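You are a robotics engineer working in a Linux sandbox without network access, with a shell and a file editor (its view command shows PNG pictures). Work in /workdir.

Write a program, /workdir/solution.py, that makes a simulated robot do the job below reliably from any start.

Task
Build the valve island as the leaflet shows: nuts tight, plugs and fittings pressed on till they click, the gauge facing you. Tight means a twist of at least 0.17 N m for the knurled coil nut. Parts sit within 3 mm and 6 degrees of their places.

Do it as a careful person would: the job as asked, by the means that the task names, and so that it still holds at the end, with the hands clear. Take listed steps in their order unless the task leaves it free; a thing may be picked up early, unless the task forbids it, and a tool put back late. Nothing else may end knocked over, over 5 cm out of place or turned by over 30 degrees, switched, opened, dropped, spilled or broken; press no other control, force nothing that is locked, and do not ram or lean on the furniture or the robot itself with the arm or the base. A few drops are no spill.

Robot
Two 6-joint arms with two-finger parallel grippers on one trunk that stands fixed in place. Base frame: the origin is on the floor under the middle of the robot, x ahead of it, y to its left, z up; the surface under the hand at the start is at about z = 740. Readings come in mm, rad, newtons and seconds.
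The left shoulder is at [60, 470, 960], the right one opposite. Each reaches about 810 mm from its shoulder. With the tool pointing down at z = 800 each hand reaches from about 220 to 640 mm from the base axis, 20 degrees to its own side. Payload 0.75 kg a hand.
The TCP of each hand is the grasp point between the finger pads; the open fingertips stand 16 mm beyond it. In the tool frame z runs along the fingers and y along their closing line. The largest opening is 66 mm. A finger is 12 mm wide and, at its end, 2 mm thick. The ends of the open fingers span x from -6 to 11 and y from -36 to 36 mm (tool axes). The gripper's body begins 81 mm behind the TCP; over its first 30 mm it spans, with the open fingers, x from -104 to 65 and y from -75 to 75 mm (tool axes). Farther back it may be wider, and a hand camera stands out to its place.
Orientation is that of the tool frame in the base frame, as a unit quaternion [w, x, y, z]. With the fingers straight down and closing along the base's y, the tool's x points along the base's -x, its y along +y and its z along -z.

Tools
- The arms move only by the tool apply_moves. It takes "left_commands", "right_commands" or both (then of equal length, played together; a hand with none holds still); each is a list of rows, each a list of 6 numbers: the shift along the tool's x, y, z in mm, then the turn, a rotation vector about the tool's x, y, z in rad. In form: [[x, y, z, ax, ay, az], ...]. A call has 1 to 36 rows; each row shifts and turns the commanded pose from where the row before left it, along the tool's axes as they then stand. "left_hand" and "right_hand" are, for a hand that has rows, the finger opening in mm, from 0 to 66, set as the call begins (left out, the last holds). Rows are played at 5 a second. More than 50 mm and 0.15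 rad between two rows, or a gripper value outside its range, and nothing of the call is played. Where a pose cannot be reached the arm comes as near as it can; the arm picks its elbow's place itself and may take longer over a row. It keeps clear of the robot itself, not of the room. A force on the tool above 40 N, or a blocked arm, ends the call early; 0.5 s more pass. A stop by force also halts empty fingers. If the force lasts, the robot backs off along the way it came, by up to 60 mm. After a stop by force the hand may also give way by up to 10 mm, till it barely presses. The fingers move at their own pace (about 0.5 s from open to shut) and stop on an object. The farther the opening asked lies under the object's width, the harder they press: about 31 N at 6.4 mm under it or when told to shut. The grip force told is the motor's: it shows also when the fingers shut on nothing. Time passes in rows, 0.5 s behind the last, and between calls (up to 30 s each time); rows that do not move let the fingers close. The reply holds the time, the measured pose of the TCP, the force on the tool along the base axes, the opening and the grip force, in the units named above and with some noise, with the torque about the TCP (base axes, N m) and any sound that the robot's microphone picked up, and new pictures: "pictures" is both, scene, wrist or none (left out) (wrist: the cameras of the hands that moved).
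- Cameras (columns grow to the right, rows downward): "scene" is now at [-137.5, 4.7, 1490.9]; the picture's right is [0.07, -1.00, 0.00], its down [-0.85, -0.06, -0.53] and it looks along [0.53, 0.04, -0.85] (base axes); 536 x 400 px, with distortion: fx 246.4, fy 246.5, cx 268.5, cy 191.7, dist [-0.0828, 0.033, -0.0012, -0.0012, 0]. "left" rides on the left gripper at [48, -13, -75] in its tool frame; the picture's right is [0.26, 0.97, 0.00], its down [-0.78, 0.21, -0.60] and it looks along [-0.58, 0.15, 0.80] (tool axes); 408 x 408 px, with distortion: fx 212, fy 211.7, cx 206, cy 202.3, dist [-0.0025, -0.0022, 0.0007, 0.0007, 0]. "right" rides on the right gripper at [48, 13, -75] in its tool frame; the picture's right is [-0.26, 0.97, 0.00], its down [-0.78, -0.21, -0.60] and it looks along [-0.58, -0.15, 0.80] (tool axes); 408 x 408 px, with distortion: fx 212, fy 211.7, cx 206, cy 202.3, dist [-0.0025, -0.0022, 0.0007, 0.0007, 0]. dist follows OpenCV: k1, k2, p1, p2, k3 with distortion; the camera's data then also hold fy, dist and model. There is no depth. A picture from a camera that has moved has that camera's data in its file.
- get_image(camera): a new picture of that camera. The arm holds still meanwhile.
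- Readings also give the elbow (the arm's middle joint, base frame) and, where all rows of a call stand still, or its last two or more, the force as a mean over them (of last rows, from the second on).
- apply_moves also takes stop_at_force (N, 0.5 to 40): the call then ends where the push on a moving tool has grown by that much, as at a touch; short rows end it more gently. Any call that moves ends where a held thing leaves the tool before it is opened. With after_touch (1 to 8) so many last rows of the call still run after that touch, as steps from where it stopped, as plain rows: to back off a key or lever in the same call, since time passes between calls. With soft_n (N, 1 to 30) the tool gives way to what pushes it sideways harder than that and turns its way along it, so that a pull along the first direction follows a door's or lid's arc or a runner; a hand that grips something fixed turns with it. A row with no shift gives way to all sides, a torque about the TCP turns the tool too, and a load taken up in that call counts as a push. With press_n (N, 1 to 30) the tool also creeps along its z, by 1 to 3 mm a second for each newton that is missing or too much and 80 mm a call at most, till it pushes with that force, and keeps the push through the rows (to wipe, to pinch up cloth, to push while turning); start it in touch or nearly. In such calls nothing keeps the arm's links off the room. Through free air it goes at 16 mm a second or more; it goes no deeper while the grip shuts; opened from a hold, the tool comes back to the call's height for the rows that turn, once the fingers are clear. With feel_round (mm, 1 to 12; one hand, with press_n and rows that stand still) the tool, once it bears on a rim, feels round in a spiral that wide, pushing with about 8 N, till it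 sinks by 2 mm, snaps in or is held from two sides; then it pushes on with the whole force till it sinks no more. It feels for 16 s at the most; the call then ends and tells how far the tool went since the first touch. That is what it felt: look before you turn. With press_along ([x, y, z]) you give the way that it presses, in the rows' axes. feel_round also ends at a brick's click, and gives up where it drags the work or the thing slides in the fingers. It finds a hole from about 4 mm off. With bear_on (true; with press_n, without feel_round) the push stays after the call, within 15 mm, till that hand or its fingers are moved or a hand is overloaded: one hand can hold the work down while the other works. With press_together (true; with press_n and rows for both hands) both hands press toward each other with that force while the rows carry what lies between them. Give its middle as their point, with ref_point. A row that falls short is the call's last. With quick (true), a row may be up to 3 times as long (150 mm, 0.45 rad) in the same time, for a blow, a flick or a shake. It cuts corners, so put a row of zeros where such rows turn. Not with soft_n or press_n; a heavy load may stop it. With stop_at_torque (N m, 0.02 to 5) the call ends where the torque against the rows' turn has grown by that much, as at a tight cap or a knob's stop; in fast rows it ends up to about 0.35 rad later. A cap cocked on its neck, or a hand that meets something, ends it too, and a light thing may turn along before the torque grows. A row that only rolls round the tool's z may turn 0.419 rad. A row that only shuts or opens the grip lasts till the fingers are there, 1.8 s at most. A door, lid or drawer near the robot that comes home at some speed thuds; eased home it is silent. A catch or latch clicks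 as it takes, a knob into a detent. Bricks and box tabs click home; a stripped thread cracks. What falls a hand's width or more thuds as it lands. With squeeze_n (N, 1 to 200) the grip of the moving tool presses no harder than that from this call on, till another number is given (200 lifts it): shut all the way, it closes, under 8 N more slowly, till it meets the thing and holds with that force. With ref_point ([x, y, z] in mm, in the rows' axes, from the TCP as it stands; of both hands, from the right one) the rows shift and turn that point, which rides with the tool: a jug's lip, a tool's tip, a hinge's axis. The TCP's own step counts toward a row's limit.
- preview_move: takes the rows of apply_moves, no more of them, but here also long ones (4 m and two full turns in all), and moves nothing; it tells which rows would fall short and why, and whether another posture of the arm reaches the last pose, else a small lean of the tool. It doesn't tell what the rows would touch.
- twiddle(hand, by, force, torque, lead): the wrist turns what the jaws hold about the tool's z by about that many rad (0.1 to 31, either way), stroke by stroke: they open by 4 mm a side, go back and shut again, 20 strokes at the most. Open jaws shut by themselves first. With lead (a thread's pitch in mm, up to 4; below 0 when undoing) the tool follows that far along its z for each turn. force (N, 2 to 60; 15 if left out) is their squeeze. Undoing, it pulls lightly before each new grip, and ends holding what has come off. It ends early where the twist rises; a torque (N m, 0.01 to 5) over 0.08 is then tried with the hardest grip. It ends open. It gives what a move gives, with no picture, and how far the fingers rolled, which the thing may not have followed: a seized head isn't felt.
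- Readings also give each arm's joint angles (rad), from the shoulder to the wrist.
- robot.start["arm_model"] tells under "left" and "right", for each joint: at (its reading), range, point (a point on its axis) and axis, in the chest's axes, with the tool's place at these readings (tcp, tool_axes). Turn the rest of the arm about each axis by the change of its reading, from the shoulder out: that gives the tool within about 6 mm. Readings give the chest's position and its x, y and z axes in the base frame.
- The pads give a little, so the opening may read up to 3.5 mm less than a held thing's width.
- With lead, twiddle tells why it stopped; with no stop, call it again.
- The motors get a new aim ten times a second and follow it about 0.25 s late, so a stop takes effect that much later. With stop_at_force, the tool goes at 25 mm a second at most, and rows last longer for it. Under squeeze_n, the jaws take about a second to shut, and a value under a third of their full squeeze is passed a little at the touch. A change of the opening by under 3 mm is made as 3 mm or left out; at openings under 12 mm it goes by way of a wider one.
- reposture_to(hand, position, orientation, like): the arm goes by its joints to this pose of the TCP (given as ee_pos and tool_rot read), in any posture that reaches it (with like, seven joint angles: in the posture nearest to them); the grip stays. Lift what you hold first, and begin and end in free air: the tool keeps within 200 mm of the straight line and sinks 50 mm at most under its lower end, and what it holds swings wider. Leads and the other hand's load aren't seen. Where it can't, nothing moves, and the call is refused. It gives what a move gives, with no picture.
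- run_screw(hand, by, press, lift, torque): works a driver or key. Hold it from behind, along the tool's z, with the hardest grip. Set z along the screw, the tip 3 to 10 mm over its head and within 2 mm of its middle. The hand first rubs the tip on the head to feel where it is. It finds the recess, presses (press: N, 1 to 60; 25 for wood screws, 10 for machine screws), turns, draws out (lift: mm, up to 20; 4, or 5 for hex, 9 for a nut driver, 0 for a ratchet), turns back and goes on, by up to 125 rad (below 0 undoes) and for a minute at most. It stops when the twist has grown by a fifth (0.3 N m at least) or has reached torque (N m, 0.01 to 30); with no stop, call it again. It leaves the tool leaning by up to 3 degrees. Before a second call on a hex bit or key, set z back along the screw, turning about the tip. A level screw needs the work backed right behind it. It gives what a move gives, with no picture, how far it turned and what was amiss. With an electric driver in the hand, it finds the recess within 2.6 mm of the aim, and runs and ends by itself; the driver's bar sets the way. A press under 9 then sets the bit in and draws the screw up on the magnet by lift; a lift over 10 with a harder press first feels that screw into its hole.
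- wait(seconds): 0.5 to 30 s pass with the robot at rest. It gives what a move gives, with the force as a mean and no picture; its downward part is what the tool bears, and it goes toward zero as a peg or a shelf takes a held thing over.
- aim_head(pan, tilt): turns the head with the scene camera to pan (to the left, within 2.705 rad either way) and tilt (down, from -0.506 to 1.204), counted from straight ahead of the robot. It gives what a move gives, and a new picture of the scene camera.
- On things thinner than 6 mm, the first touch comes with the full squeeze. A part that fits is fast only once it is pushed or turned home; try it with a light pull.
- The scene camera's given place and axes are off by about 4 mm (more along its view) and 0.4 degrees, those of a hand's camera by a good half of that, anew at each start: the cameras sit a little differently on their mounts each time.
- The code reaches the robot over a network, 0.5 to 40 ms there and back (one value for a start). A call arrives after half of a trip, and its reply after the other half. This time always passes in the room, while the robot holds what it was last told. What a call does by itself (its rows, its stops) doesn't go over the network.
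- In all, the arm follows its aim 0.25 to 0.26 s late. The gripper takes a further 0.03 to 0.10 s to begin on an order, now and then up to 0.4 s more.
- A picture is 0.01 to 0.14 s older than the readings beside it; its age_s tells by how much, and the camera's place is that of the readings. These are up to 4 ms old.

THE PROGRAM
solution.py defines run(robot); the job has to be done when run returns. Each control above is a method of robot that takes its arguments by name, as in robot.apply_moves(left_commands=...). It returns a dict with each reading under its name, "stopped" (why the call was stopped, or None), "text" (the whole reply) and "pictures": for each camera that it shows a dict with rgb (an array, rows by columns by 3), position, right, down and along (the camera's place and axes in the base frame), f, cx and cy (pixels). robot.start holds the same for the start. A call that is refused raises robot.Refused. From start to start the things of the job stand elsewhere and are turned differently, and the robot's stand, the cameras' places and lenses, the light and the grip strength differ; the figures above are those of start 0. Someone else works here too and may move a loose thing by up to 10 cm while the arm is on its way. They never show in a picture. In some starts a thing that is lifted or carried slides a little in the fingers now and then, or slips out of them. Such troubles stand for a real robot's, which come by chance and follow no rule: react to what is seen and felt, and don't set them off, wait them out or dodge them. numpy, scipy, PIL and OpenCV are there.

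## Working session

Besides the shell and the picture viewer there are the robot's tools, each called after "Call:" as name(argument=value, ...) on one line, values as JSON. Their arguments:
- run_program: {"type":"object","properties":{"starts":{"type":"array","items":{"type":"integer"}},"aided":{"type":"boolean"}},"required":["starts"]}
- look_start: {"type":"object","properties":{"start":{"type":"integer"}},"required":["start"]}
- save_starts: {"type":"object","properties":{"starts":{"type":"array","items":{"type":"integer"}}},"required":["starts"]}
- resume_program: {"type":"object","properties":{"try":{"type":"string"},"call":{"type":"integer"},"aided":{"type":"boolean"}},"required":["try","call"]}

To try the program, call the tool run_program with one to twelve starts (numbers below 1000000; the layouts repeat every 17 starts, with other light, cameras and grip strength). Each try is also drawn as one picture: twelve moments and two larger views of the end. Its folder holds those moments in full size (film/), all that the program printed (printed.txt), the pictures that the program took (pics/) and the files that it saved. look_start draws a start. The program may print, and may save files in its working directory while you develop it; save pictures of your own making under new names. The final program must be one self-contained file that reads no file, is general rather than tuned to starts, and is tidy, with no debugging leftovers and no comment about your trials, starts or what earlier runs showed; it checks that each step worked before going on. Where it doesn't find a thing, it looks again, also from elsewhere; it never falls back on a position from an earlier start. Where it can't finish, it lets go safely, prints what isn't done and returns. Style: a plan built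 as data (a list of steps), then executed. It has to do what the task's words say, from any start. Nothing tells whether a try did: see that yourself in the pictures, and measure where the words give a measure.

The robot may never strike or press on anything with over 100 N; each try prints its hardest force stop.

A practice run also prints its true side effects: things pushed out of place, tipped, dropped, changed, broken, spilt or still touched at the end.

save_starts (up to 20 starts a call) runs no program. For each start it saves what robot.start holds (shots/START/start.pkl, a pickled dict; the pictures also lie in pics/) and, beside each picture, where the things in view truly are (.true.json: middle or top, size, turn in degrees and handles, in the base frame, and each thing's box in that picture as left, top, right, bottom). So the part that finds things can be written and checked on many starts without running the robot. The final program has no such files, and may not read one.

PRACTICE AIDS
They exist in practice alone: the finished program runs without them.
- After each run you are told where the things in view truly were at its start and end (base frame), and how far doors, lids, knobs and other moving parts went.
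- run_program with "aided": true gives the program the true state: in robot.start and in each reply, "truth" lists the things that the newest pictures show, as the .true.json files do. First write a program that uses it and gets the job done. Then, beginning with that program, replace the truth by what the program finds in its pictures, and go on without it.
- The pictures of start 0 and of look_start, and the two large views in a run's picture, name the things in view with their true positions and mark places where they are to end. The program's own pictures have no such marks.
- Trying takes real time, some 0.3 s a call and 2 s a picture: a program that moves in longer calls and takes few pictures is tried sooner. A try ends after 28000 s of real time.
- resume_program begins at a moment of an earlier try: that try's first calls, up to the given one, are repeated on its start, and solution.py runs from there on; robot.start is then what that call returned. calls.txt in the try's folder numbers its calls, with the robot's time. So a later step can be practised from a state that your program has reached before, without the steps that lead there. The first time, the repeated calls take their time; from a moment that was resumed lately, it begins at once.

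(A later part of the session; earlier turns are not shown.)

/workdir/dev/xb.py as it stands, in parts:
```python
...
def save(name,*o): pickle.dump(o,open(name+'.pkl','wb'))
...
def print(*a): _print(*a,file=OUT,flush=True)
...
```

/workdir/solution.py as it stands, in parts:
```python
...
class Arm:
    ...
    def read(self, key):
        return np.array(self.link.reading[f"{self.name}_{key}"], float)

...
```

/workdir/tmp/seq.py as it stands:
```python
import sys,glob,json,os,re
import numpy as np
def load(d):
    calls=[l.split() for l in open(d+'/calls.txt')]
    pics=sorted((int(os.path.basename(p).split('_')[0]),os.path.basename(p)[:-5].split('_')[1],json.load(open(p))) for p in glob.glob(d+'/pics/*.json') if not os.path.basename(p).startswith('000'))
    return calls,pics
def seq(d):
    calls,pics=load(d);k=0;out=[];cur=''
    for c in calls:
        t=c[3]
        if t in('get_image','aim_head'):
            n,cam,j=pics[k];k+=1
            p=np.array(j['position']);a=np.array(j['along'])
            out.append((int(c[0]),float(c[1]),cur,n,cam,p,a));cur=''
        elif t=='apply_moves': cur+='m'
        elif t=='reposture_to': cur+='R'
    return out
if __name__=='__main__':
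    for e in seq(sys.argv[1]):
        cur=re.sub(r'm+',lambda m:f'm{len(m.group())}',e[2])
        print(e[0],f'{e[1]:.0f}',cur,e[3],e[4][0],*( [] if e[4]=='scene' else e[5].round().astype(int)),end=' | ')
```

Call:
run_program(starts=[55,56,57,58,59,60,61,62,63,64,65,66])

```text
start 55: the program ran to its end; ended at 1883 s after 1008 calls; force stops 0; side effects: none; picture: runs/047_start55/film.png
truly, at the start (base frame, mm): blue valve middle [374.0, 10.0, 753.0], turned -128.0 degrees; solenoid coil middle [591.0, 266.0, 755.0], turned -89.0 degrees; green valve middle [503.0, 253.0, 753.0], turned -68.0 degrees; solenoid coil middle [508.0, 173.0, 755.0], turned -102.0 degrees; red valve middle [455.0, 107.0, 753.0], turned -123.0 degrees; solenoid coil middle [623.0, 109.0, 755.0], turned -96.0 degrees; knurled coil nut middle [418.0, -127.0, 748.0], turned 110.0 degrees; coil plug middle [491.0, -116.0, 754.0], turned -75.0 degrees; knurled coil nut middle [331.0, -194.0, 748.0], turned 72.0 degrees; coil plug middle [431.0, -287.0, 754.0], turned -97.0 degrees; knurled coil nut middle [434.0, -229.0, 748.0], turned 86.0 degrees; coil plug middle [469.0, -334.0, 754.0], turned -104.0 degrees; bronze silencer middle [593.0, -284.0, 770.0], turned -76.0 degrees; bronze silencer middle [610.0, -352.0, 770.0], turned -76.0 degrees; stem elbow middle [649.0, -277.0, 765.0], turned -76.0 degrees; pressure gauge middle [664.0, -338.0, 778.0], turned -76.0 degrees
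truly, at the end (base frame, mm): blue valve middle [577.0, 3.0, 781.0], turned -91.0 degrees; solenoid coil middle [576.0, 3.0, 809.0], turned -91.0 degrees; green valve middle [577.0, -52.0, 781.0], turned -90.0 degrees; solenoid coil middle [576.0, -52.0, 809.0], turned -90.0 degrees; red valve middle [577.0, -107.0, 781.0], turned -90.0 degrees; solenoid coil middle [576.0, -107.0, 809.0], turned -90.0 degrees; knurled coil nut middle [591.0, -53.0, 832.0], turned 6.0 degrees; coil plug middle [553.0, -53.0, 819.0], turned -90.0 degrees; knurled coil nut middle [591.0, -108.0, 832.0], turned -28.0 degrees; coil plug middle [553.0, 3.0, 819.0], turned -89.0 degrees; knurled coil nut middle [591.0, 2.0, 832.0], turned 176.0 degrees; coil plug middle [553.0, -107.0, 819.0], turned -91.0 degrees; bronze silencer middle [599.0, 52.0, 791.0], turned -93.0 degrees; bronze silencer middle [555.0, 53.0, 791.0], turned -1.0 degrees; stem elbow middle [551.0, -164.0, 786.0], turned -90.0 degrees; pressure gauge middle [603.0, -158.0, 800.0], turned -90.0 degrees
The valve island is built.

start 56: the program ran to its end; ended at 2145 s after 1089 calls; force stops 0; side effects: none; picture: runs/047_start56/film.png
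truly, at the start (base frame, mm): blue valve middle [459.0, 32.0, 753.0], turned -69.0 degrees; solenoid coil middle [490.0, 156.0, 755.0], turned -94.0 degrees; green valve middle [428.0, 271.0, 753.0], turned -73.0 degrees; solenoid coil middle [573.0, 197.0, 755.0], turned -98.0 degrees; red valve middle [383.0, 186.0, 753.0], turned -59.0 degrees; solenoid coil middle [656.0, 132.0, 755.0], turned -61.0 degrees; knurled coil nut middle [376.0, -116.0, 748.0], turned 70.0 degrees; coil plug middle [475.0, -119.0, 754.0], turned -102.0 degrees; knurled coil nut middle [482.0, -242.0, 748.0], turned 77.0 degrees; coil plug middle [401.0, -268.0, 754.0], turned -91.0 degrees; knurled coil nut middle [433.0, -349.0, 748.0], turned 109.0 degrees; coil plug middle [491.0, -351.0, 754.0], turned -71.0 degrees; bronze silencer middle [656.0, -246.0, 770.0], turned -124.0 degrees; bronze silencer middle [617.0, -305.0, 770.0], turned -124.0 degrees; stem elbow middle [699.0, -283.0, 765.0], turned -124.0 degrees; pressure gauge middle [663.0, -336.0, 778.0], turned -124.0 degrees
truly, at the end (base frame, mm): blue valve middle [577.0, 2.0, 781.0], turned -91.0 degrees; solenoid coil middle [576.0, 3.0, 809.0], turned -90.0 degrees; green valve middle [577.0, -53.0, 781.0], turned -90.0 degrees; solenoid coil middle [576.0, -52.0, 809.0], turned -90.0 degrees; red valve middle [577.0, -107.0, 781.0], turned -90.0 degrees; solenoid coil middle [575.0, -108.0, 809.0], turned -90.0 degrees; knurled coil nut middle [591.0, -52.0, 832.0], turned -21.0 degrees; coil plug middle [553.0, 3.0, 819.0], turned -88.0 degrees; knurled coil nut middle [591.0, 2.0, 832.0], turned 170.0 degrees; coil plug middle [553.0, -52.0, 819.0], turned -90.0 degrees; knurled coil nut middle [591.0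, -107.0, 832.0], turned -142.0 degrees; coil plug middle [553.0, -108.0, 819.0], turned -90.0 degrees; bronze silencer middle [555.0, 52.0, 791.0], turned -90.0 degrees; bronze silencer middle [599.0, 52.0, 791.0], turned -129.0 degrees; stem elbow middle [551.0, -164.0, 786.0], turned -89.0 degrees; pressure gauge middle [603.0, -157.0, 800.0], turned -90.0 degrees
Mishap with the red valve: the right arm was stopped in row 18 (right hand): the held thing left the tool; the commanded pose is now the measured one.
The valve island is built.

start 57: the program ran to its end; ended at 2222 s after 1147 calls; force stops 0; side effects: none; picture: runs/047_start57/film.png
truly, at the start (base frame, mm): blue valve middle [449.0, 54.0, 753.0], turned -120.0 degrees; solenoid coil middle [624.0, 271.0, 755.0], turned -61.0 degrees; green valve middle [476.0, 256.0, 753.0], turned -106.0 degrees; solenoid coil middle [639.0, 197.0, 755.0], turned -111.0 degrees; red valve middle [371.0, 165.0, 753.0], turned -118.0 degrees; solenoid coil middle [668.0, 98.0, 755.0], turned -85.0 degrees; knurled coil nut middle [415.0, -223.0, 748.0], turned 95.0 degrees; coil plug middle [488.0, -228.0, 754.0], turned -116.0 degrees; knurled coil nut middle [452.0, -285.0, 748.0], turned 94.0 degrees; coil plug middle [511.0, -304.0, 754.0], turned -57.0 degrees; knurled coil nut middle [372.0, -282.0, 748.0], turned 127.0 degrees; coil plug middle [439.0, -370.0, 754.0], turned -84.0 degrees; bronze silencer middle [587.0, -273.0, 770.0], turned -91.0 degrees; bronze silencer middle [586.0, -343.0, 770.0], turned -91.0 degrees; stem elbow middle [643.0, -281.0, 765.0], turned -91.0 degrees; pressure gauge middle [642.0, -344.0, 778.0], turned -91.0 degrees
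truly, at the end (base frame, mm): blue valve middle [577.0, 2.0, 781.0], turned -90.0 degrees; solenoid coil middle [575.0, 2.0, 809.0], turned -90.0 degrees; green valve middle [577.0, -53.0, 781.0], turned -90.0 degrees; solenoid coil middle [576.0, -52.0, 809.0], turned -90.0 degrees; red valve middle [577.0, -108.0, 781.0], turned -90.0 degrees; solenoid coil middle [576.0, -107.0, 809.0], turned -90.0 degrees; knurled coil nut middle [591.0, 3.0, 832.0], turned 26.0 degrees; coil plug middle [554.0, -52.0, 819.0], turned -91.0 degrees; knurled coil nut middle [591.0, -53.0, 832.0], turned 11.0 degrees; coil plug middle [553.0, -107.0, 819.0], turned -91.0 degrees; knurled coil nut middle [591.0, -108.0, 832.0], turned 164.0 degrees; coil plug middle [553.0, 2.0, 819.0], turned -91.0 degrees; bronze silencer middle [555.0, 52.0, 791.0], turned -149.0 degrees; bronze silencer middle [599.0, 53.0, 791.0], turned -95.0 degrees; stem elbow middle [551.0, -164.0, 786.0], turned -90.0 degrees; pressure gauge middle [603.0, -157.0, 800.0], turned -90.0 degrees
Mishap with the red nut: the right arm was stopped in row 14 (right hand): the held thing left the tool; the commanded pose is now the measured one.
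Mishap with the red nut: no nut is to be seen.
The valve island is built.

start 58: the program ran to its end; ended at 1936 s after 1016 calls; force stops 0; side effects: none; picture: runs/047_start58/film.png
truly, at the start (base frame, mm): blue valve middle [430.0, 26.0, 753.0], turned -83.0 degrees; solenoid coil middle [628.0, 265.0, 755.0], turned -72.0 degrees; green valve middle [382.0, 177.0, 753.0], turned -85.0 degrees; solenoid coil middle [612.0, 192.0, 755.0], turned -94.0 degrees; red valve middle [500.0, 217.0, 753.0], turned -96.0 degrees; solenoid coil middle [488.0, 115.0, 755.0], turned -70.0 degrees; knurled coil nut middle [480.0, -104.0, 748.0], turned 77.0 degrees; coil plug middle [488.0, -199.0, 754.0], turned -86.0 degrees; knurled coil nut middle [342.0, -260.0, 748.0], turned 102.0 degrees; coil plug middle [522.0, -252.0, 754.0], turned -100.0 degrees; knurled coil nut middle [381.0, -307.0, 748.0], turned 81.0 degrees; coil plug middle [465.0, -291.0, 754.0], turned -67.0 degrees; bronze silencer middle [607.0, -261.0, 770.0], turned -85.0 degrees; bronze silencer middle [614.0, -331.0, 770.0], turned -85.0 degrees; stem elbow middle [664.0, -263.0, 765.0], turned -85.0 degrees; pressure gauge middle [670.0, -326.0, 778.0], turned -85.0 degrees
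truly, at the end (base frame, mm): blue valve middle [577.0, 3.0, 781.0], turned -90.0 degrees; solenoid coil middle [575.0, -107.0, 809.0], turned -90.0 degrees; green valve middle [577.0, -52.0, 781.0], turned -90.0 degrees; solenoid coil middle [576.0, -52.0, 809.0], turned -91.0 degrees; red valve middle [577.0, -107.0, 781.0], turned -90.0 degrees; solenoid coil middle [575.0, 2.0, 809.0], turned -90.0 degrees; knurled coil nut middle [591.0, 3.0, 832.0], turned -12.0 degrees; coil plug middle [553.0, 2.0, 819.0], turned -90.0 degrees; knurled coil nut middle [591.0, -107.0, 832.0], turned -2.0 degrees; coil plug middle [554.0, -52.0, 819.0], turned -90.0 degrees; knurled coil nut middle [591.0, -52.0, 832.0], turned -174.0 degrees; coil plug middle [553.0, -107.0, 819.0], turned -91.0 degrees; bronze silencer middle [599.0, 53.0, 791.0], turned -119.0 degrees; bronze silencer middle [555.0, 53.0, 791.0], turned -10.0 degrees; stem elbow middle [551.0, -164.0, 786.0], turned -90.0 degrees; pressure gauge middle [603.0, -157.0, 800.0], turned -90.0 degrees
Mishap with the green valve: the green valve is not where it was.
The valve island is built.

start 59: the program ran to its end; ended at 1895 s after 978 calls; force stops 0; side effects: none; picture: runs/047_start59/film.png
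truly, at the start (base frame, mm): blue valve middle [364.0, 35.0, 753.0], turned -54.0 degrees; solenoid coil middle [555.0, 278.0, 755.0], turned -76.0 degrees; green valve middle [358.0, 142.0, 753.0], turned -111.0 degrees; solenoid coil middle [487.0, 212.0, 755.0], turned -120.0 degrees; red valve middle [465.0, 85.0, 753.0], turned -68.0 degrees; solenoid coil middle [613.0, 147.0, 755.0], turned -77.0 degrees; knurled coil nut middle [352.0, -140.0, 748.0], turned 128.0 degrees; coil plug middle [459.0, -149.0, 754.0], turned -116.0 degrees; knurled coil nut middle [469.0, -246.0, 748.0], turned 64.0 degrees; coil plug middle [451.0, -319.0, 754.0], turned -93.0 degrees; knurled coil nut middle [352.0, -349.0, 748.0], turned 92.0 degrees; coil plug middle [419.0, -249.0, 754.0], turned -69.0 degrees; bronze silencer middle [594.0, -273.0, 770.0], turned -65.0 degrees; bronze silencer middle [623.0, -336.0, 770.0], turned -65.0 degrees; stem elbow middle [647.0, -255.0, 765.0], turned -65.0 degrees; pressure gauge middle [674.0, -313.0, 778.0], turned -65.0 degrees
truly, at the end (base frame, mm): blue valve middle [577.0, 3.0, 781.0], turned -89.0 degrees; solenoid coil middle [576.0, -107.0, 809.0], turned -90.0 degrees; green valve middle [577.0, -52.0, 781.0], turned -90.0 degrees; solenoid coil middle [576.0, -52.0, 809.0], turned -91.0 degrees; red valve middle [577.0, -107.0, 781.0], turned -90.0 degrees; solenoid coil middle [575.0, 2.0, 809.0], turned -91.0 degrees; knurled coil nut middle [591.0, -53.0, 832.0], turned 27.0 degrees; coil plug middle [553.0, 3.0, 819.0], turned -91.0 degrees; knurled coil nut middle [591.0, 2.0, 832.0], turned -7.0 degrees; coil plug middle [553.0, -52.0, 819.0], turned -90.0 degrees; knurled coil nut middle [591.0,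 -108.0, 832.0], turned 2.0 degrees; coil plug middle [553.0, -107.0, 819.0], turned -91.0 degrees; bronze silencer middle [599.0, 52.0, 791.0], turned 137.0 degrees; bronze silencer middle [555.0, 53.0, 791.0], turned 11.0 degrees; stem elbow middle [551.0, -164.0, 786.0], turned -91.0 degrees; pressure gauge middle [603.0, -158.0, 800.0], turned -90.0 degrees
The valve island is built.

start 60: the program ran to its end; ended at 1937 s after 1053 calls; force stops 0; side effects: none; picture: runs/047_start60/film.png
truly, at the start (base frame, mm): blue valve middle [503.0, 100.0, 753.0], turned -129.0 degrees; solenoid coil middle [578.0, 281.0, 755.0], turned -88.0 degrees; green valve middle [449.0, 271.0, 753.0], turned -99.0 degrees; solenoid coil middle [595.0, 210.0, 755.0], turned -98.0 degrees; red valve middle [398.0, 83.0, 753.0], turned -100.0 degrees; solenoid coil middle [597.0, 143.0, 755.0], turned -87.0 degrees; knurled coil nut middle [369.0, -194.0, 748.0], turned 90.0 degrees; coil plug middle [426.0, -196.0, 754.0], turned -111.0 degrees; knurled coil nut middle [424.0, -276.0, 748.0], turned 99.0 degrees; coil plug middle [502.0, -287.0, 754.0], turned -98.0 degrees; knurled coil nut middle [415.0, -334.0, 748.0], turned 92.0 degrees; coil plug middle [549.0, -338.0, 754.0], turned -78.0 degrees; bronze silencer middle [626.0, -265.0, 770.0], turned -99.0 degrees; bronze silencer middle [615.0, -334.0, 770.0], turned -99.0 degrees; stem elbow middle [680.0, -280.0, 765.0], turned -99.0 degrees; pressure gauge middle [670.0, -343.0, 778.0], turned -99.0 degrees
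truly, at the end (base frame, mm): blue valve middle [577.0, 2.0, 781.0], turned -90.0 degrees; solenoid coil middle [576.0, -53.0, 809.0], turned -90.0 degrees; green valve middle [577.0, -52.0, 781.0], turned -90.0 degrees; solenoid coil middle [576.0, -107.0, 809.0], turned -90.0 degrees; red valve middle [577.0, -108.0, 781.0], turned -90.0 degrees; solenoid coil middle [575.0, 2.0, 809.0], turned -90.0 degrees; knurled coil nut middle [591.0, -52.0, 832.0], turned -18.0 degrees; coil plug middle [553.0, 3.0, 819.0], turned -89.0 degrees; knurled coil nut middle [591.0, 3.0, 832.0], turned 20.0 degrees; coil plug middle [554.0, -53.0, 819.0], turned -90.0 degrees; knurled coil nut middle [591.0, -108.0, 832.0], turned -9.0 degrees; coil plug middle [554.0, -107.0, 819.0], turned -91.0 degrees; bronze silencer middle [555.0, 53.0, 791.0], turned -49.0 degrees; bronze silencer middle [599.0, 52.0, 791.0], turned -111.0 degrees; stem elbow middle [551.0, -164.0, 786.0], turned -89.0 degrees; pressure gauge middle [603.0, -157.0, 800.0], turned -90.0 degrees
Mishap with the red nut: the right arm was stopped in row 13 (right hand): the held thing left the tool; the commanded pose is now the measured one.
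The valve island is built.

start 61: the program ran to its end; ended at 2064 s after 1073 calls; force stops 0; side effects: none; picture: runs/047_start61/film.png
truly, at the start (base frame, mm): blue valve middle [480.0, 66.0, 753.0], turned -90.0 degrees; solenoid coil middle [647.0, 250.0, 755.0], turned -115.0 degrees; green valve middle [443.0, 274.0, 753.0], turned -81.0 degrees; solenoid coil middle [636.0, 185.0, 755.0], turned -73.0 degrees; red valve middle [381.0, 144.0, 753.0], turned -73.0 degrees; solenoid coil middle [533.0, 135.0, 755.0], turned -111.0 degrees; knurled coil nut middle [457.0, -147.0, 748.0], turned 101.0 degrees; coil plug middle [517.0, -222.0, 754.0], turned -60.0 degrees; knurled coil nut middle [375.0, -177.0, 748.0], turned 85.0 degrees; coil plug middle [437.0, -264.0, 754.0], turned -68.0 degrees; knurled coil nut middle [385.0, -301.0, 748.0], turned 106.0 degrees; coil plug middle [461.0, -321.0, 754.0], turned -95.0 degrees; bronze silencer middle [606.0, -263.0, 770.0], turned -60.0 degrees; bronze silencer middle [641.0, -324.0, 770.0], turned -60.0 degrees; stem elbow middle [658.0, -241.0, 765.0], turned -60.0 degrees; pressure gauge middle [689.0, -296.0, 778.0], turned -60.0 degrees
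truly, at the end (base frame, mm): blue valve middle [577.0, 3.0, 781.0], turned -89.0 degrees; solenoid coil middle [576.0, -107.0, 809.0], turned -90.0 degrees; green valve middle [577.0, -52.0, 781.0], turned -90.0 degrees; solenoid coil middle [576.0, -52.0, 809.0], turned -90.0 degrees; red valve middle [577.0, -108.0, 781.0], turned -90.0 degrees; solenoid coil middle [576.0, 3.0, 809.0], turned -92.0 degrees; knurled coil nut middle [591.0, 3.0, 832.0], turned -173.0 degrees; coil plug middle [554.0, -52.0, 819.0], turned -91.0 degrees; knurled coil nut middle [591.0, -52.0, 832.0], turned -3.0 degrees; coil plug middle [553.0, -107.0, 819.0], turned -91.0 degrees; knurled coil nut middle [591.0, -107.0, 832.0], turned -13.0 degrees; coil plug middle [553.0, 3.0, 819.0], turned -89.0 degrees; bronze silencer middle [599.0, 53.0, 791.0], turned 142.0 degrees; bronze silencer middle [555.0, 53.0, 791.0], turned 11.0 degrees; stem elbow middle [551.0, -164.0, 786.0], turned -90.0 degrees; pressure gauge middle [603.0, -157.0, 800.0], turned -90.0 degrees
Mishap with the blue coil: the fingers do not get round the coil.
Mishap with the red coil: the coil is not where it was.
Mishap with the red nut: the right arm was stopped in row 13 (right hand): the held thing left the tool; the commanded pose is now the measured one.
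The valve island is built.

start 62: the program ran to its end; ended at 2108 s after 1122 calls; force stops 0; side effects: none; picture: runs/047_start62/film.png
truly, at the start (base frame, mm): blue valve middle [377.0, 0.0, 753.0], turned -126.0 degrees; solenoid coil middle [626.0, 259.0, 755.0], turned -74.0 degrees; green valve middle [388.0, 159.0, 753.0], turned -90.0 degrees; solenoid coil middle [675.0, 186.0, 755.0], turned -82.0 degrees; red valve middle [508.0, 243.0, 753.0], turned -78.0 degrees; solenoid coil middle [536.0, 123.0, 755.0], turned -64.0 degrees; knurled coil nut middle [368.0, -164.0, 748.0], turned 51.0 degrees; coil plug middle [468.0, -203.0, 754.0], turned -73.0 degrees; knurled coil nut middle [385.0, -288.0, 748.0], turned 60.0 degrees; coil plug middle [516.0, -300.0, 754.0], turned -116.0 degrees; knurled coil nut middle [446.0, -373.0, 748.0], turned 94.0 degrees; coil plug middle [489.0, -246.0, 754.0], turned -88.0 degrees; bronze silencer middle [592.0, -262.0, 770.0], turned -70.0 degrees; bronze silencer middle [617.0, -328.0, 770.0], turned -70.0 degrees; stem elbow middle [647.0, -249.0, 765.0], turned -70.0 degrees; pressure gauge middle [669.0, -308.0, 778.0], turned -70.0 degrees
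truly, at the end (base frame, mm): blue valve middle [577.0, 3.0, 781.0], turned -90.0 degrees; solenoid coil middle [576.0, -52.0, 809.0], turned -90.0 degrees; green valve middle [577.0, -53.0, 781.0], turned -90.0 degrees; solenoid coil middle [576.0, -107.0, 809.0], turned -90.0 degrees; red valve middle [577.0, -107.0, 781.0], turned -90.0 degrees; solenoid coil middle [575.0, 2.0, 809.0], turned -90.0 degrees; knurled coil nut middle [591.0, -53.0, 832.0], turned -39.0 degrees; coil plug middle [553.0, -52.0, 819.0], turned -90.0 degrees; knurled coil nut middle [591.0, 3.0, 832.0], turned 160.0 degrees; coil plug middle [553.0, 2.0, 819.0], turned -90.0 degrees; knurled coil nut middle [591.0, -107.0, 832.0], turned 31.0 degrees; coil plug middle [553.0, -107.0, 819.0], turned -91.0 degrees; bronze silencer middle [599.0, 52.0, 791.0], turned 127.0 degrees; bronze silencer middle [555.0, 53.0, 791.0], turned 0.0 degrees; stem elbow middle [551.0, -164.0, 786.0], turned -90.0 degrees; pressure gauge middle [603.0, -157.0, 800.0], turned -90.0 degrees
Mishap with the green valve: the green valve is not where it was.
Mishap with the green coil: the right arm was stopped in row 11 (right hand): the held thing left the tool; the commanded pose is now the measured one.
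Mishap with the red nut: the right arm was stopped (right hand): the held thing left the tool; the commanded pose is now the measured one.
The valve island is built.

start 63: the program ran to its end; ended at 2106 s after 1098 calls; force stops 0; side effects: none; picture: runs/047_start63/film.png
truly, at the start (base frame, mm): blue valve middle [427.0, 125.0, 753.0], turned -123.0 degrees; solenoid coil middle [588.0, 290.0, 755.0], turned -103.0 degrees; green valve middle [408.0, 252.0, 753.0], turned -122.0 degrees; solenoid coil middle [516.0, 143.0, 755.0], turned -97.0 degrees; red valve middle [503.0, 202.0, 753.0], turned -116.0 degrees; solenoid coil middle [595.0, 133.0, 755.0], turned -90.0 degrees; knurled coil nut middle [443.0, -188.0, 748.0], turned 67.0 degrees; coil plug middle [431.0, -108.0, 754.0], turned -82.0 degrees; knurled coil nut middle [386.0, -254.0, 748.0], turned 102.0 degrees; coil plug middle [517.0, -274.0, 754.0], turned -116.0 degrees; knurled coil nut middle [445.0, -281.0, 748.0], turned 88.0 degrees; coil plug middle [482.0, -355.0, 754.0], turned -89.0 degrees; bronze silencer middle [629.0, -264.0, 770.0], turned -99.0 degrees; bronze silencer middle [618.0, -333.0, 770.0], turned -99.0 degrees; stem elbow middle [683.0, -279.0, 765.0], turned -99.0 degrees; pressure gauge middle [674.0, -341.0, 778.0], turned -99.0 degrees
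truly, at the end (base frame, mm): blue valve middle [577.0, 3.0, 781.0], turned -90.0 degrees; solenoid coil middle [575.0, -52.0, 809.0], turned -90.0 degrees; green valve middle [577.0, -52.0, 781.0], turned -90.0 degrees; solenoid coil middle [576.0, 3.0, 809.0], turned -91.0 degrees; red valve middle [577.0, -107.0, 781.0], turned -90.0 degrees; solenoid coil middle [576.0, -107.0, 809.0], turned -90.0 degrees; knurled coil nut middle [591.0, 3.0, 832.0], turned 160.0 degrees; coil plug middle [553.0, -52.0, 819.0], turned -91.0 degrees; knurled coil nut middle [591.0, -107.0, 832.0], turned -168.0 degrees; coil plug middle [554.0, 3.0, 819.0], turned -91.0 degrees; knurled coil nut middle [591.0, -52.0, 832.0], turned -173.0 degrees; coil plug middle [554.0, -107.0, 819.0], turned -91.0 degrees; bronze silencer middle [555.0, 53.0, 791.0], turned -48.0 degrees; bronze silencer middle [599.0, 53.0, 791.0], turned -76.0 degrees; stem elbow middle [551.0, -164.0, 786.0], turned -90.0 degrees; pressure gauge middle [603.0, -157.0, 800.0], turned -90.0 degrees
Mishap with the blue coil: the island does not show.
The valve island is built.

start 64: the program ran to its end; ended at 1923 s after 1017 calls; force stops 0; side effects: none; picture: runs/047_start64/film.png
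truly, at the start (base frame, mm): blue valve middle [410.0, 76.0, 753.0], turned -89.0 degrees; solenoid coil middle [669.0, 291.0, 755.0], turned -95.0 degrees; green valve middle [460.0, 136.0, 753.0], turned -96.0 degrees; solenoid coil middle [587.0, 206.0, 755.0], turned -94.0 degrees; red valve middle [496.0, 228.0, 753.0], turned -120.0 degrees; solenoid coil middle [586.0, 149.0, 755.0], turned -113.0 degrees; knurled coil nut middle [364.0, -157.0, 748.0], turned 99.0 degrees; coil plug middle [467.0, -198.0, 754.0], turned -72.0 degrees; knurled coil nut middle [436.0, -256.0, 748.0], turned 68.0 degrees; coil plug middle [460.0, -322.0, 754.0], turned -52.0 degrees; knurled coil nut middle [404.0, -369.0, 748.0], turned 92.0 degrees; coil plug middle [527.0, -266.0, 754.0], turned -112.0 degrees; bronze silencer middle [618.0, -276.0, 770.0], turned -80.0 degrees; bronze silencer middle [631.0, -344.0, 770.0], turned -80.0 degrees; stem elbow middle [675.0, -272.0, 765.0], turned -80.0 degrees; pressure gauge middle [686.0, -335.0, 778.0], turned -80.0 degrees
truly, at the end (base frame, mm): blue valve middle [577.0, 3.0, 781.0], turned -89.0 degrees; solenoid coil middle [576.0, -107.0, 809.0], turned -90.0 degrees; green valve middle [578.0, -53.0, 781.0], turned -90.0 degrees; solenoid coil middle [576.0, 2.0, 809.0], turned -91.0 degrees; red valve middle [577.0, -108.0, 781.0], turned -90.0 degrees; solenoid coil middle [576.0, -52.0, 809.0], turned -91.0 degrees; knurled coil nut middle [591.0, 2.0, 832.0], turned 6.0 degrees; coil plug middle [553.0, -52.0, 819.0], turned -90.0 degrees; knurled coil nut middle [591.0, -52.0, 832.0], turned -10.0 degrees; coil plug middle [553.0, -107.0, 819.0], turned -91.0 degrees; knurled coil nut middle [591.0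, -108.0, 832.0], turned -170.0 degrees; coil plug middle [553.0, 2.0, 819.0], turned -89.0 degrees; bronze silencer middle [599.0, 52.0, 791.0], turned -113.0 degrees; bronze silencer middle [555.0, 52.0, 791.0], turned -10.0 degrees; stem elbow middle [551.0, -164.0, 786.0], turned -91.0 degrees; pressure gauge middle [603.0, -157.0, 800.0], turned -90.0 degrees
Mishap with the red nut: the right arm was stopped in row 13 (right hand): the held thing left the tool; the commanded pose is now the measured one.
The valve island is built.

start 65: the program ran to its end; ended at 1922 s after 1016 calls; force stops 0; side effects: none; picture: runs/047_start65/film.png
truly, at the start (base frame, mm): blue valve middle [418.0, 67.0, 753.0], turned -52.0 degrees; solenoid coil middle [587.0, 266.0, 755.0], turned -87.0 degrees; green valve middle [367.0, 199.0, 753.0], turned -87.0 degrees; solenoid coil middle [628.0, 196.0, 755.0], turned -103.0 degrees; red valve middle [486.0, 139.0, 753.0], turned -99.0 degrees; solenoid coil middle [626.0, 115.0, 755.0], turned -111.0 degrees; knurled coil nut middle [356.0, -133.0, 748.0], turned 94.0 degrees; coil plug middle [492.0, -215.0, 754.0], turned -95.0 degrees; knurled coil nut middle [475.0, -260.0, 748.0], turned 93.0 degrees; coil plug middle [465.0, -318.0, 754.0], turned -90.0 degrees; knurled coil nut middle [398.0, -270.0, 748.0], turned 108.0 degrees; coil plug middle [524.0, -298.0, 754.0], turned -74.0 degrees; bronze silencer middle [604.0, -240.0, 770.0], turned -82.0 degrees; bronze silencer middle [614.0, -309.0, 770.0], turned -82.0 degrees; stem elbow middle [660.0, -239.0, 765.0], turned -82.0 degrees; pressure gauge middle [669.0, -301.0, 778.0], turned -82.0 degrees
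truly, at the end (base frame, mm): blue valve middle [577.0, 3.0, 781.0], turned -90.0 degrees; solenoid coil middle [576.0, 2.0, 809.0], turned -90.0 degrees; green valve middle [577.0, -52.0, 781.0], turned -90.0 degrees; solenoid coil middle [576.0, -107.0, 809.0], turned -90.0 degrees; red valve middle [577.0, -107.0, 781.0], turned -90.0 degrees; solenoid coil middle [576.0, -52.0, 809.0], turned -90.0 degrees; knurled coil nut middle [591.0, -107.0, 832.0], turned -26.0 degrees; coil plug middle [553.0, 2.0, 819.0], turned -89.0 degrees; knurled coil nut middle [591.0, -52.0, 832.0], turned 12.0 degrees; coil plug middle [554.0, -52.0, 819.0], turned -90.0 degrees; knurled coil nut middle [591.0, 3.0, 832.0], turned 29.0 degrees; coil plug middle [554.0, -107.0, 819.0], turned -91.0 degrees; bronze silencer middle [599.0, 53.0, 791.0], turned 123.0 degrees; bronze silencer middle [555.0, 53.0, 791.0], turned -10.0 degrees; stem elbow middle [551.0, -164.0, 786.0], turned -90.0 degrees; pressure gauge middle [603.0, -157.0, 800.0], turned -90.0 degrees
Mishap with the green valve: the red valve is not where it was.
The valve island is built.

start 66: the program ran to its end; ended at 1900 s after 1015 calls; force stops 0; side effects: none; picture: runs/047_start66/film.png
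truly, at the start (base frame, mm): blue valve middle [408.0, 20.0, 753.0], turned -76.0 degrees; solenoid coil middle [614.0, 264.0, 755.0], turned -120.0 degrees; green valve middle [486.0, 284.0, 753.0], turned -108.0 degrees; solenoid coil middle [495.0, 91.0, 755.0], turned -116.0 degrees; red valve middle [456.0, 166.0, 753.0], turned -104.0 degrees; solenoid coil middle [580.0, 123.0, 755.0], turned -113.0 degrees; knurled coil nut middle [447.0, -230.0, 748.0], turned 79.0 degrees; coil plug middle [489.0, -140.0, 754.0], turned -83.0 degrees; knurled coil nut middle [367.0, -200.0, 748.0], turned 119.0 degrees; coil plug middle [480.0, -285.0, 754.0], turned -123.0 degrees; knurled coil nut middle [346.0, -276.0, 748.0], turned 92.0 degrees; coil plug middle [496.0, -340.0, 754.0], turned -121.0 degrees; bronze silencer middle [600.0, -278.0, 770.0], turned -93.0 degrees; bronze silencer middle [596.0, -347.0, 770.0], turned -93.0 degrees; stem elbow middle [656.0, -287.0, 765.0], turned -93.0 degrees; pressure gauge middle [652.0, -350.0, 778.0], turned -93.0 degrees
truly, at the end (base frame, mm): blue valve middle [577.0, 2.0, 781.0], turned -90.0 degrees; solenoid coil middle [576.0, -107.0, 809.0], turned -90.0 degrees; green valve middle [577.0, -52.0, 781.0], turned -90.0 degrees; solenoid coil middle [576.0, 3.0, 809.0], turned -91.0 degrees; red valve middle [577.0, -107.0, 781.0], turned -90.0 degrees; solenoid coil middle [576.0, -52.0, 809.0], turned -91.0 degrees; knurled coil nut middle [591.0, 3.0, 832.0], turned 180.0 degrees; coil plug middle [553.0, -107.0, 819.0], turned -91.0 degrees; knurled coil nut middle [591.0, -52.0, 832.0], turned 32.0 degrees; coil plug middle [553.0, 3.0, 819.0], turned -89.0 degrees; knurled coil nut middle [591.0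, -107.0, 832.0], turned -170.0 degrees; coil plug middle [553.0, -52.0, 819.0], turned -91.0 degrees; bronze silencer middle [555.0, 53.0, 791.0], turned -20.0 degrees; bronze silencer middle [599.0, 53.0, 791.0], turned -105.0 degrees; stem elbow middle [551.0, -164.0, 786.0], turned -90.0 degrees; pressure gauge middle [603.0, -157.0, 800.0], turned -90.0 degrees
The valve island is built.
```

```bash
cd /workdir && md5sum solution.py && for s in 57 60 61 62 64; do echo "== $s"; python tmp/seq.py runs/047_start$s | tr '|' '\n' | awk '$2>1180 && $2<1720' | awk '{printf "%s:%s %s %s %s %s %s %s|",$1,$2,$3,$4,$5,$6,$7,$8}' | cut -c1-1100; echo; done; python - <<'EOF'
import glob
from PIL import Image
ims=[]
for s in (57,60,61,62,63,64):
    f=sorted(glob.glob(f'/workdir/runs/047_start{s}/film/11_*.png'))[0];im=Image.open(f).convert('RGB');w,h=im.size
    ims.append(im.crop((int(w*.36),int(h*.2),int(w*.76),int(h*.48))).resize((540,284),Image.LANCZOS))
M=Image.new('RGB',(1080,852))
for i,im in enumerate(ims): M.paste(im,(i%2*540,i//2*284))
M.save('/workdir/tmp/ends047.png')
EOF
```

```text
d6cc70f4d21deb0d4e910623cd204347  solution.py
== 57
617:1217 m15 669 r 568 -133 871|638:1258 m12Rm4Rm1 691 r 568 -134 867|643:1266 m1Rm1 696 r 408 -343 847|645:1267 698 s    |657:1284 m4Rm3Rm1 710 s   |661:1290 Rm1 714 r 399 -181 948|665:1298 Rm1 718 r 572 -283 961|669:1305 Rm1 722 r 414 -278 925|673:1309 Rm1 726 r 535 -396 920|677:1318 Rm1 730 r 393 -78 929|681:1322 Rm1 734 r 533 -210 920|685:1352 Rm1 739 r 383 -223 896|689:1359 Rm1 743 r 470 -333 887|693:1366 Rm1 747 r 542 -245 920|698:1379 Rm2 752 r 480 -107 887|703:1416 m1Rm1 757 s   |707:1422 Rm1 761 r 341 -209 914|711:1427 Rm1 765 r 384 -225 888|715:1435 Rm1 769 r 470 -338 880|719:1442 Rm1 773 r 542 -248 913|724:1455 Rm2 778 r 481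 -110 880|729:1470 Rm2 783 r 500 -321 799|731:1471 785 s    |741:1489 m5Rm2 795 r 370 -18 860|751:1506 m5Rm2 805 r 332 -17 891|753:1507 807 s    |761:1519 m4Rm1 815 r 589 -196 874|764:1522 m1 818 r 592 -199 865|772:1533 m6 826 r 524 -180 898|776:1538 Rm1 830 r 568 -182 915|797:1593 m19 852 r 568 -183 890|814:1639 m15 869 r 568 -182 886|831:1685 m15 887 r 570 -182 888|

== 60
638:1214 m15 692 r 575 -143 870|655:1244 m6Rm6Rm1 709 r 575 -146 869|660:1251 m1Rm1 714 r 435 -408 847|662:1252 716 s    |674:1269 m4Rm3Rm1 728 s   |678:1275 Rm1 732 r 257 -303 950|682:1281 Rm1 736 r 364 -236 951|686:1286 Rm1 740 r 254 -311 897|690:1294 Rm1 744 r 322 -428 880|694:1299 Rm1 748 r 395 -344 910|699:1312 Rm2 753 r 339 -202 881|704:1325 Rm2 758 r 379 -384 846|706:1326 760 s    |715:1340 m5Rm1 769 r 529 -156 932|718:1343 m1 772 r 530 -155 914|726:1353 m6 780 r 513 -107 944|730:1360 Rm1 784 r 568 -190 920|750:1411 m18 805 r 570 -189 893|767:1456 m15 822 r 569 -190 891|784:1501 m15 840 r 570 -190 890|801:1545 m15 857 r 568 -189 888|816:1572 m6Rm4Rm1 873 r 570 -190 886|821:1581 m1Rm1 878 r 393 -200 885|823:1582 880 s    |831:1594 m4Rm1 888 r 525 -12 948|834:1596 m1 891 r 524 -13 928|846:1617 m10 903 r 524 -10 956|851:1629 Rm2 908 r 425 -260 852|853:1630 910 s    |861:1642 m4Rm1 918 r 477 -39 914|864:1646 m1 921 r 476 -37 893|875:1664 m9 932 r 476 -37 924|879:1670 Rm1 936 r 529 -328 887|881:1671 938 s    |885:1676 Rm1 942 r 484 -337 866|887:1678 944 s    |895:1689 m4Rm1 952 r 4

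== 61
638:1212 m18 689 r 574 -147 877|655:1257 m15 707 r 574 -146 877|672:1305 m15 724 r 573 -147 875|689:1353 m15 742 r 574 -147 874|711:1403 m12Rm5Rm1 765 r 574 -149 871|716:1410 m1Rm1 770 r 412 -377 851|718:1412 772 s    |726:1425 m4Rm1 780 r 533 -162 934|729:1428 m1 783 r 535 -163 919|739:1443 m8 793 r 524 -113 956|743:1450 Rm1 797 r 574 -197 919|763:1502 m18 818 r 574 -196 892|780:1548 m15 835 r 573 -198 891|797:1593 m15 853 r 574 -196 889|814:1638 m15 870 r 574 -196 888|828:1674 m10Rm1 885 r 572 -196 909|851:1711 m6Rm7Rm4Rm1 908 r 573 -196 885|

== 62
644:1182 Rm1 693 r 572 -140 896|664:1236 m18 714 r 571 -141 868|681:1282 m15 732 r 572 -140 865|698:1328 m15 749 r 572 -140 865|715:1376 m15 767 r 573 -140 864|736:1424 m12Rm4Rm1 789 r 572 -139 864|742:1436 m1Rm2 795 r 444 -288 841|744:1437 797 s    |755:1450 m4Rm2Rm1 808 s   |759:1457 Rm1 812 r 318 -372 924|763:1462 Rm1 816 r 360 -369 896|767:1468 Rm1 820 r 434 -465 889|772:1480 Rm2 825 r 497 -328 908|776:1486 Rm1 829 r 444 -254 879|781:1498 Rm2 834 r 435 -440 847|783:1499 836 s    |791:1512 m4Rm1 844 r 534 -156 930|794:1514 m1 847 r 536 -153 916|802:1525 m6 855 r 518 -104 946|806:1532 Rm1 859 r 572 -190 908|826:1583 m18 880 r 572 -189 885|843:1628 m15 897 r 573 -188 885|860:1672 m15 915 r 571 -189 881|877:1716 m15 932 r 572 -188 880|

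== 64
622:1197 m15 676 r 565 -140 870|641:1244 m15Rm1 695 r 564 -143 866|648:1253 m3Rm1 702 r 565 -141 867|654:1265 m1Rm2 709 r 391 -290 843|656:1266 711 s    |664:1280 m4Rm1 719 r 528 -159 926|667:1283 m1 722 r 530 -159 911|676:1297 m7 731 r 513 -108 940|680:1304 Rm1 735 r 566 -190 913|700:1355 m18 756 r 566 -190 886|717:1401 m15 773 r 567 -190 886|734:1447 m15 791 r 566 -190 882|755:1500 m19 813 r 565 -190 880|767:1530 m8Rm1 825 r 566 -190 907|783:1553 m7Rm4Rm1 841 r 567 -190 880|788:1562 m1Rm1 846 r 500 -269 889|790:1564 849 s    |798:1576 m4Rm1 857 r 531 -13 947|801:1579 m1 860 r 530 -14 932|812:1597 m9 871 r 528 -14 956|816:1603 Rm1 875 r 476 -210 893|818:1605 877 s    |826:1617 m4Rm1 885 r 557 -67 952|829:1619 m1 888 r 557 -68 935|842:1643 m11 901 r 554 -67 962|846:1652 Rm1 905 r 403 -349 868|848:1654 907 s    |856:1666 m4Rm1 915 r 493 -92 927|859:1669 m1 918 r 494 -89 910|870:1688 m9 929 r 496 -90 935|874:1698 Rm1 933 r 560 -204 848|876:1699 935 s    |885:1716 m4Rm2 944 r 412 -19 862|
```

View /workdir/tmp/ends047.png

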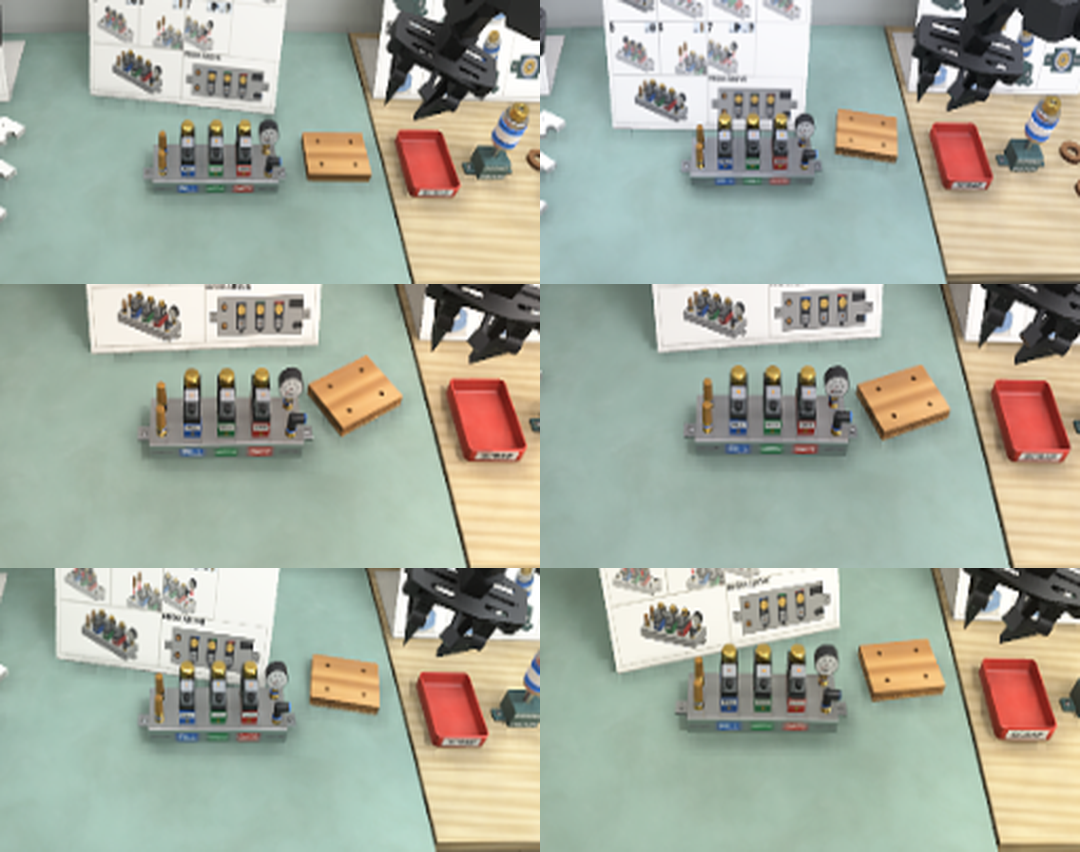

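```bash
cd /workdir && md5sum solution.py tmp/solution_final_047.py && wc -l solution.py && python -c "import ast;ast.parse(open('solution.py').read());print('parses')" && grep -nE "open\(|pickle|np\.load|imread|imwrite|truth|\.save\(" solution.py | head -20; sed -n 1,30p solution.py
```

```text
d6cc70f4d21deb0d4e910623cd204347  solution.py
d6cc70f4d21deb0d4e910623cd204347  tmp/solution_final_047.py
2178 solution.py
parses
"""Builds the valve island: valves, coils, coil nuts, plugs and fittings, in the leaflet's order.

Things are found by fitting models of them to the pictures, and the arms are calibrated on the
manifold in the same way. The plan is a list of steps (see leaflet, at the end). Each step is checked
by sight, by its click or by its twist before the next begins, and is done again after a mishap.
Lengths are in millimetres.
"""

import contextlib
import copy
import functools
import itertools
import math
import re
from collections import namedtuple

import cv2
import numpy as np
from scipy.spatial import ConvexHull
from scipy.spatial.transform import Rotation

# ---------------------------------------------------------------- frames

X, Y, Z = np.eye(3)


def dot(a, b):
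    return np.einsum("...i,...i", a, b)
```

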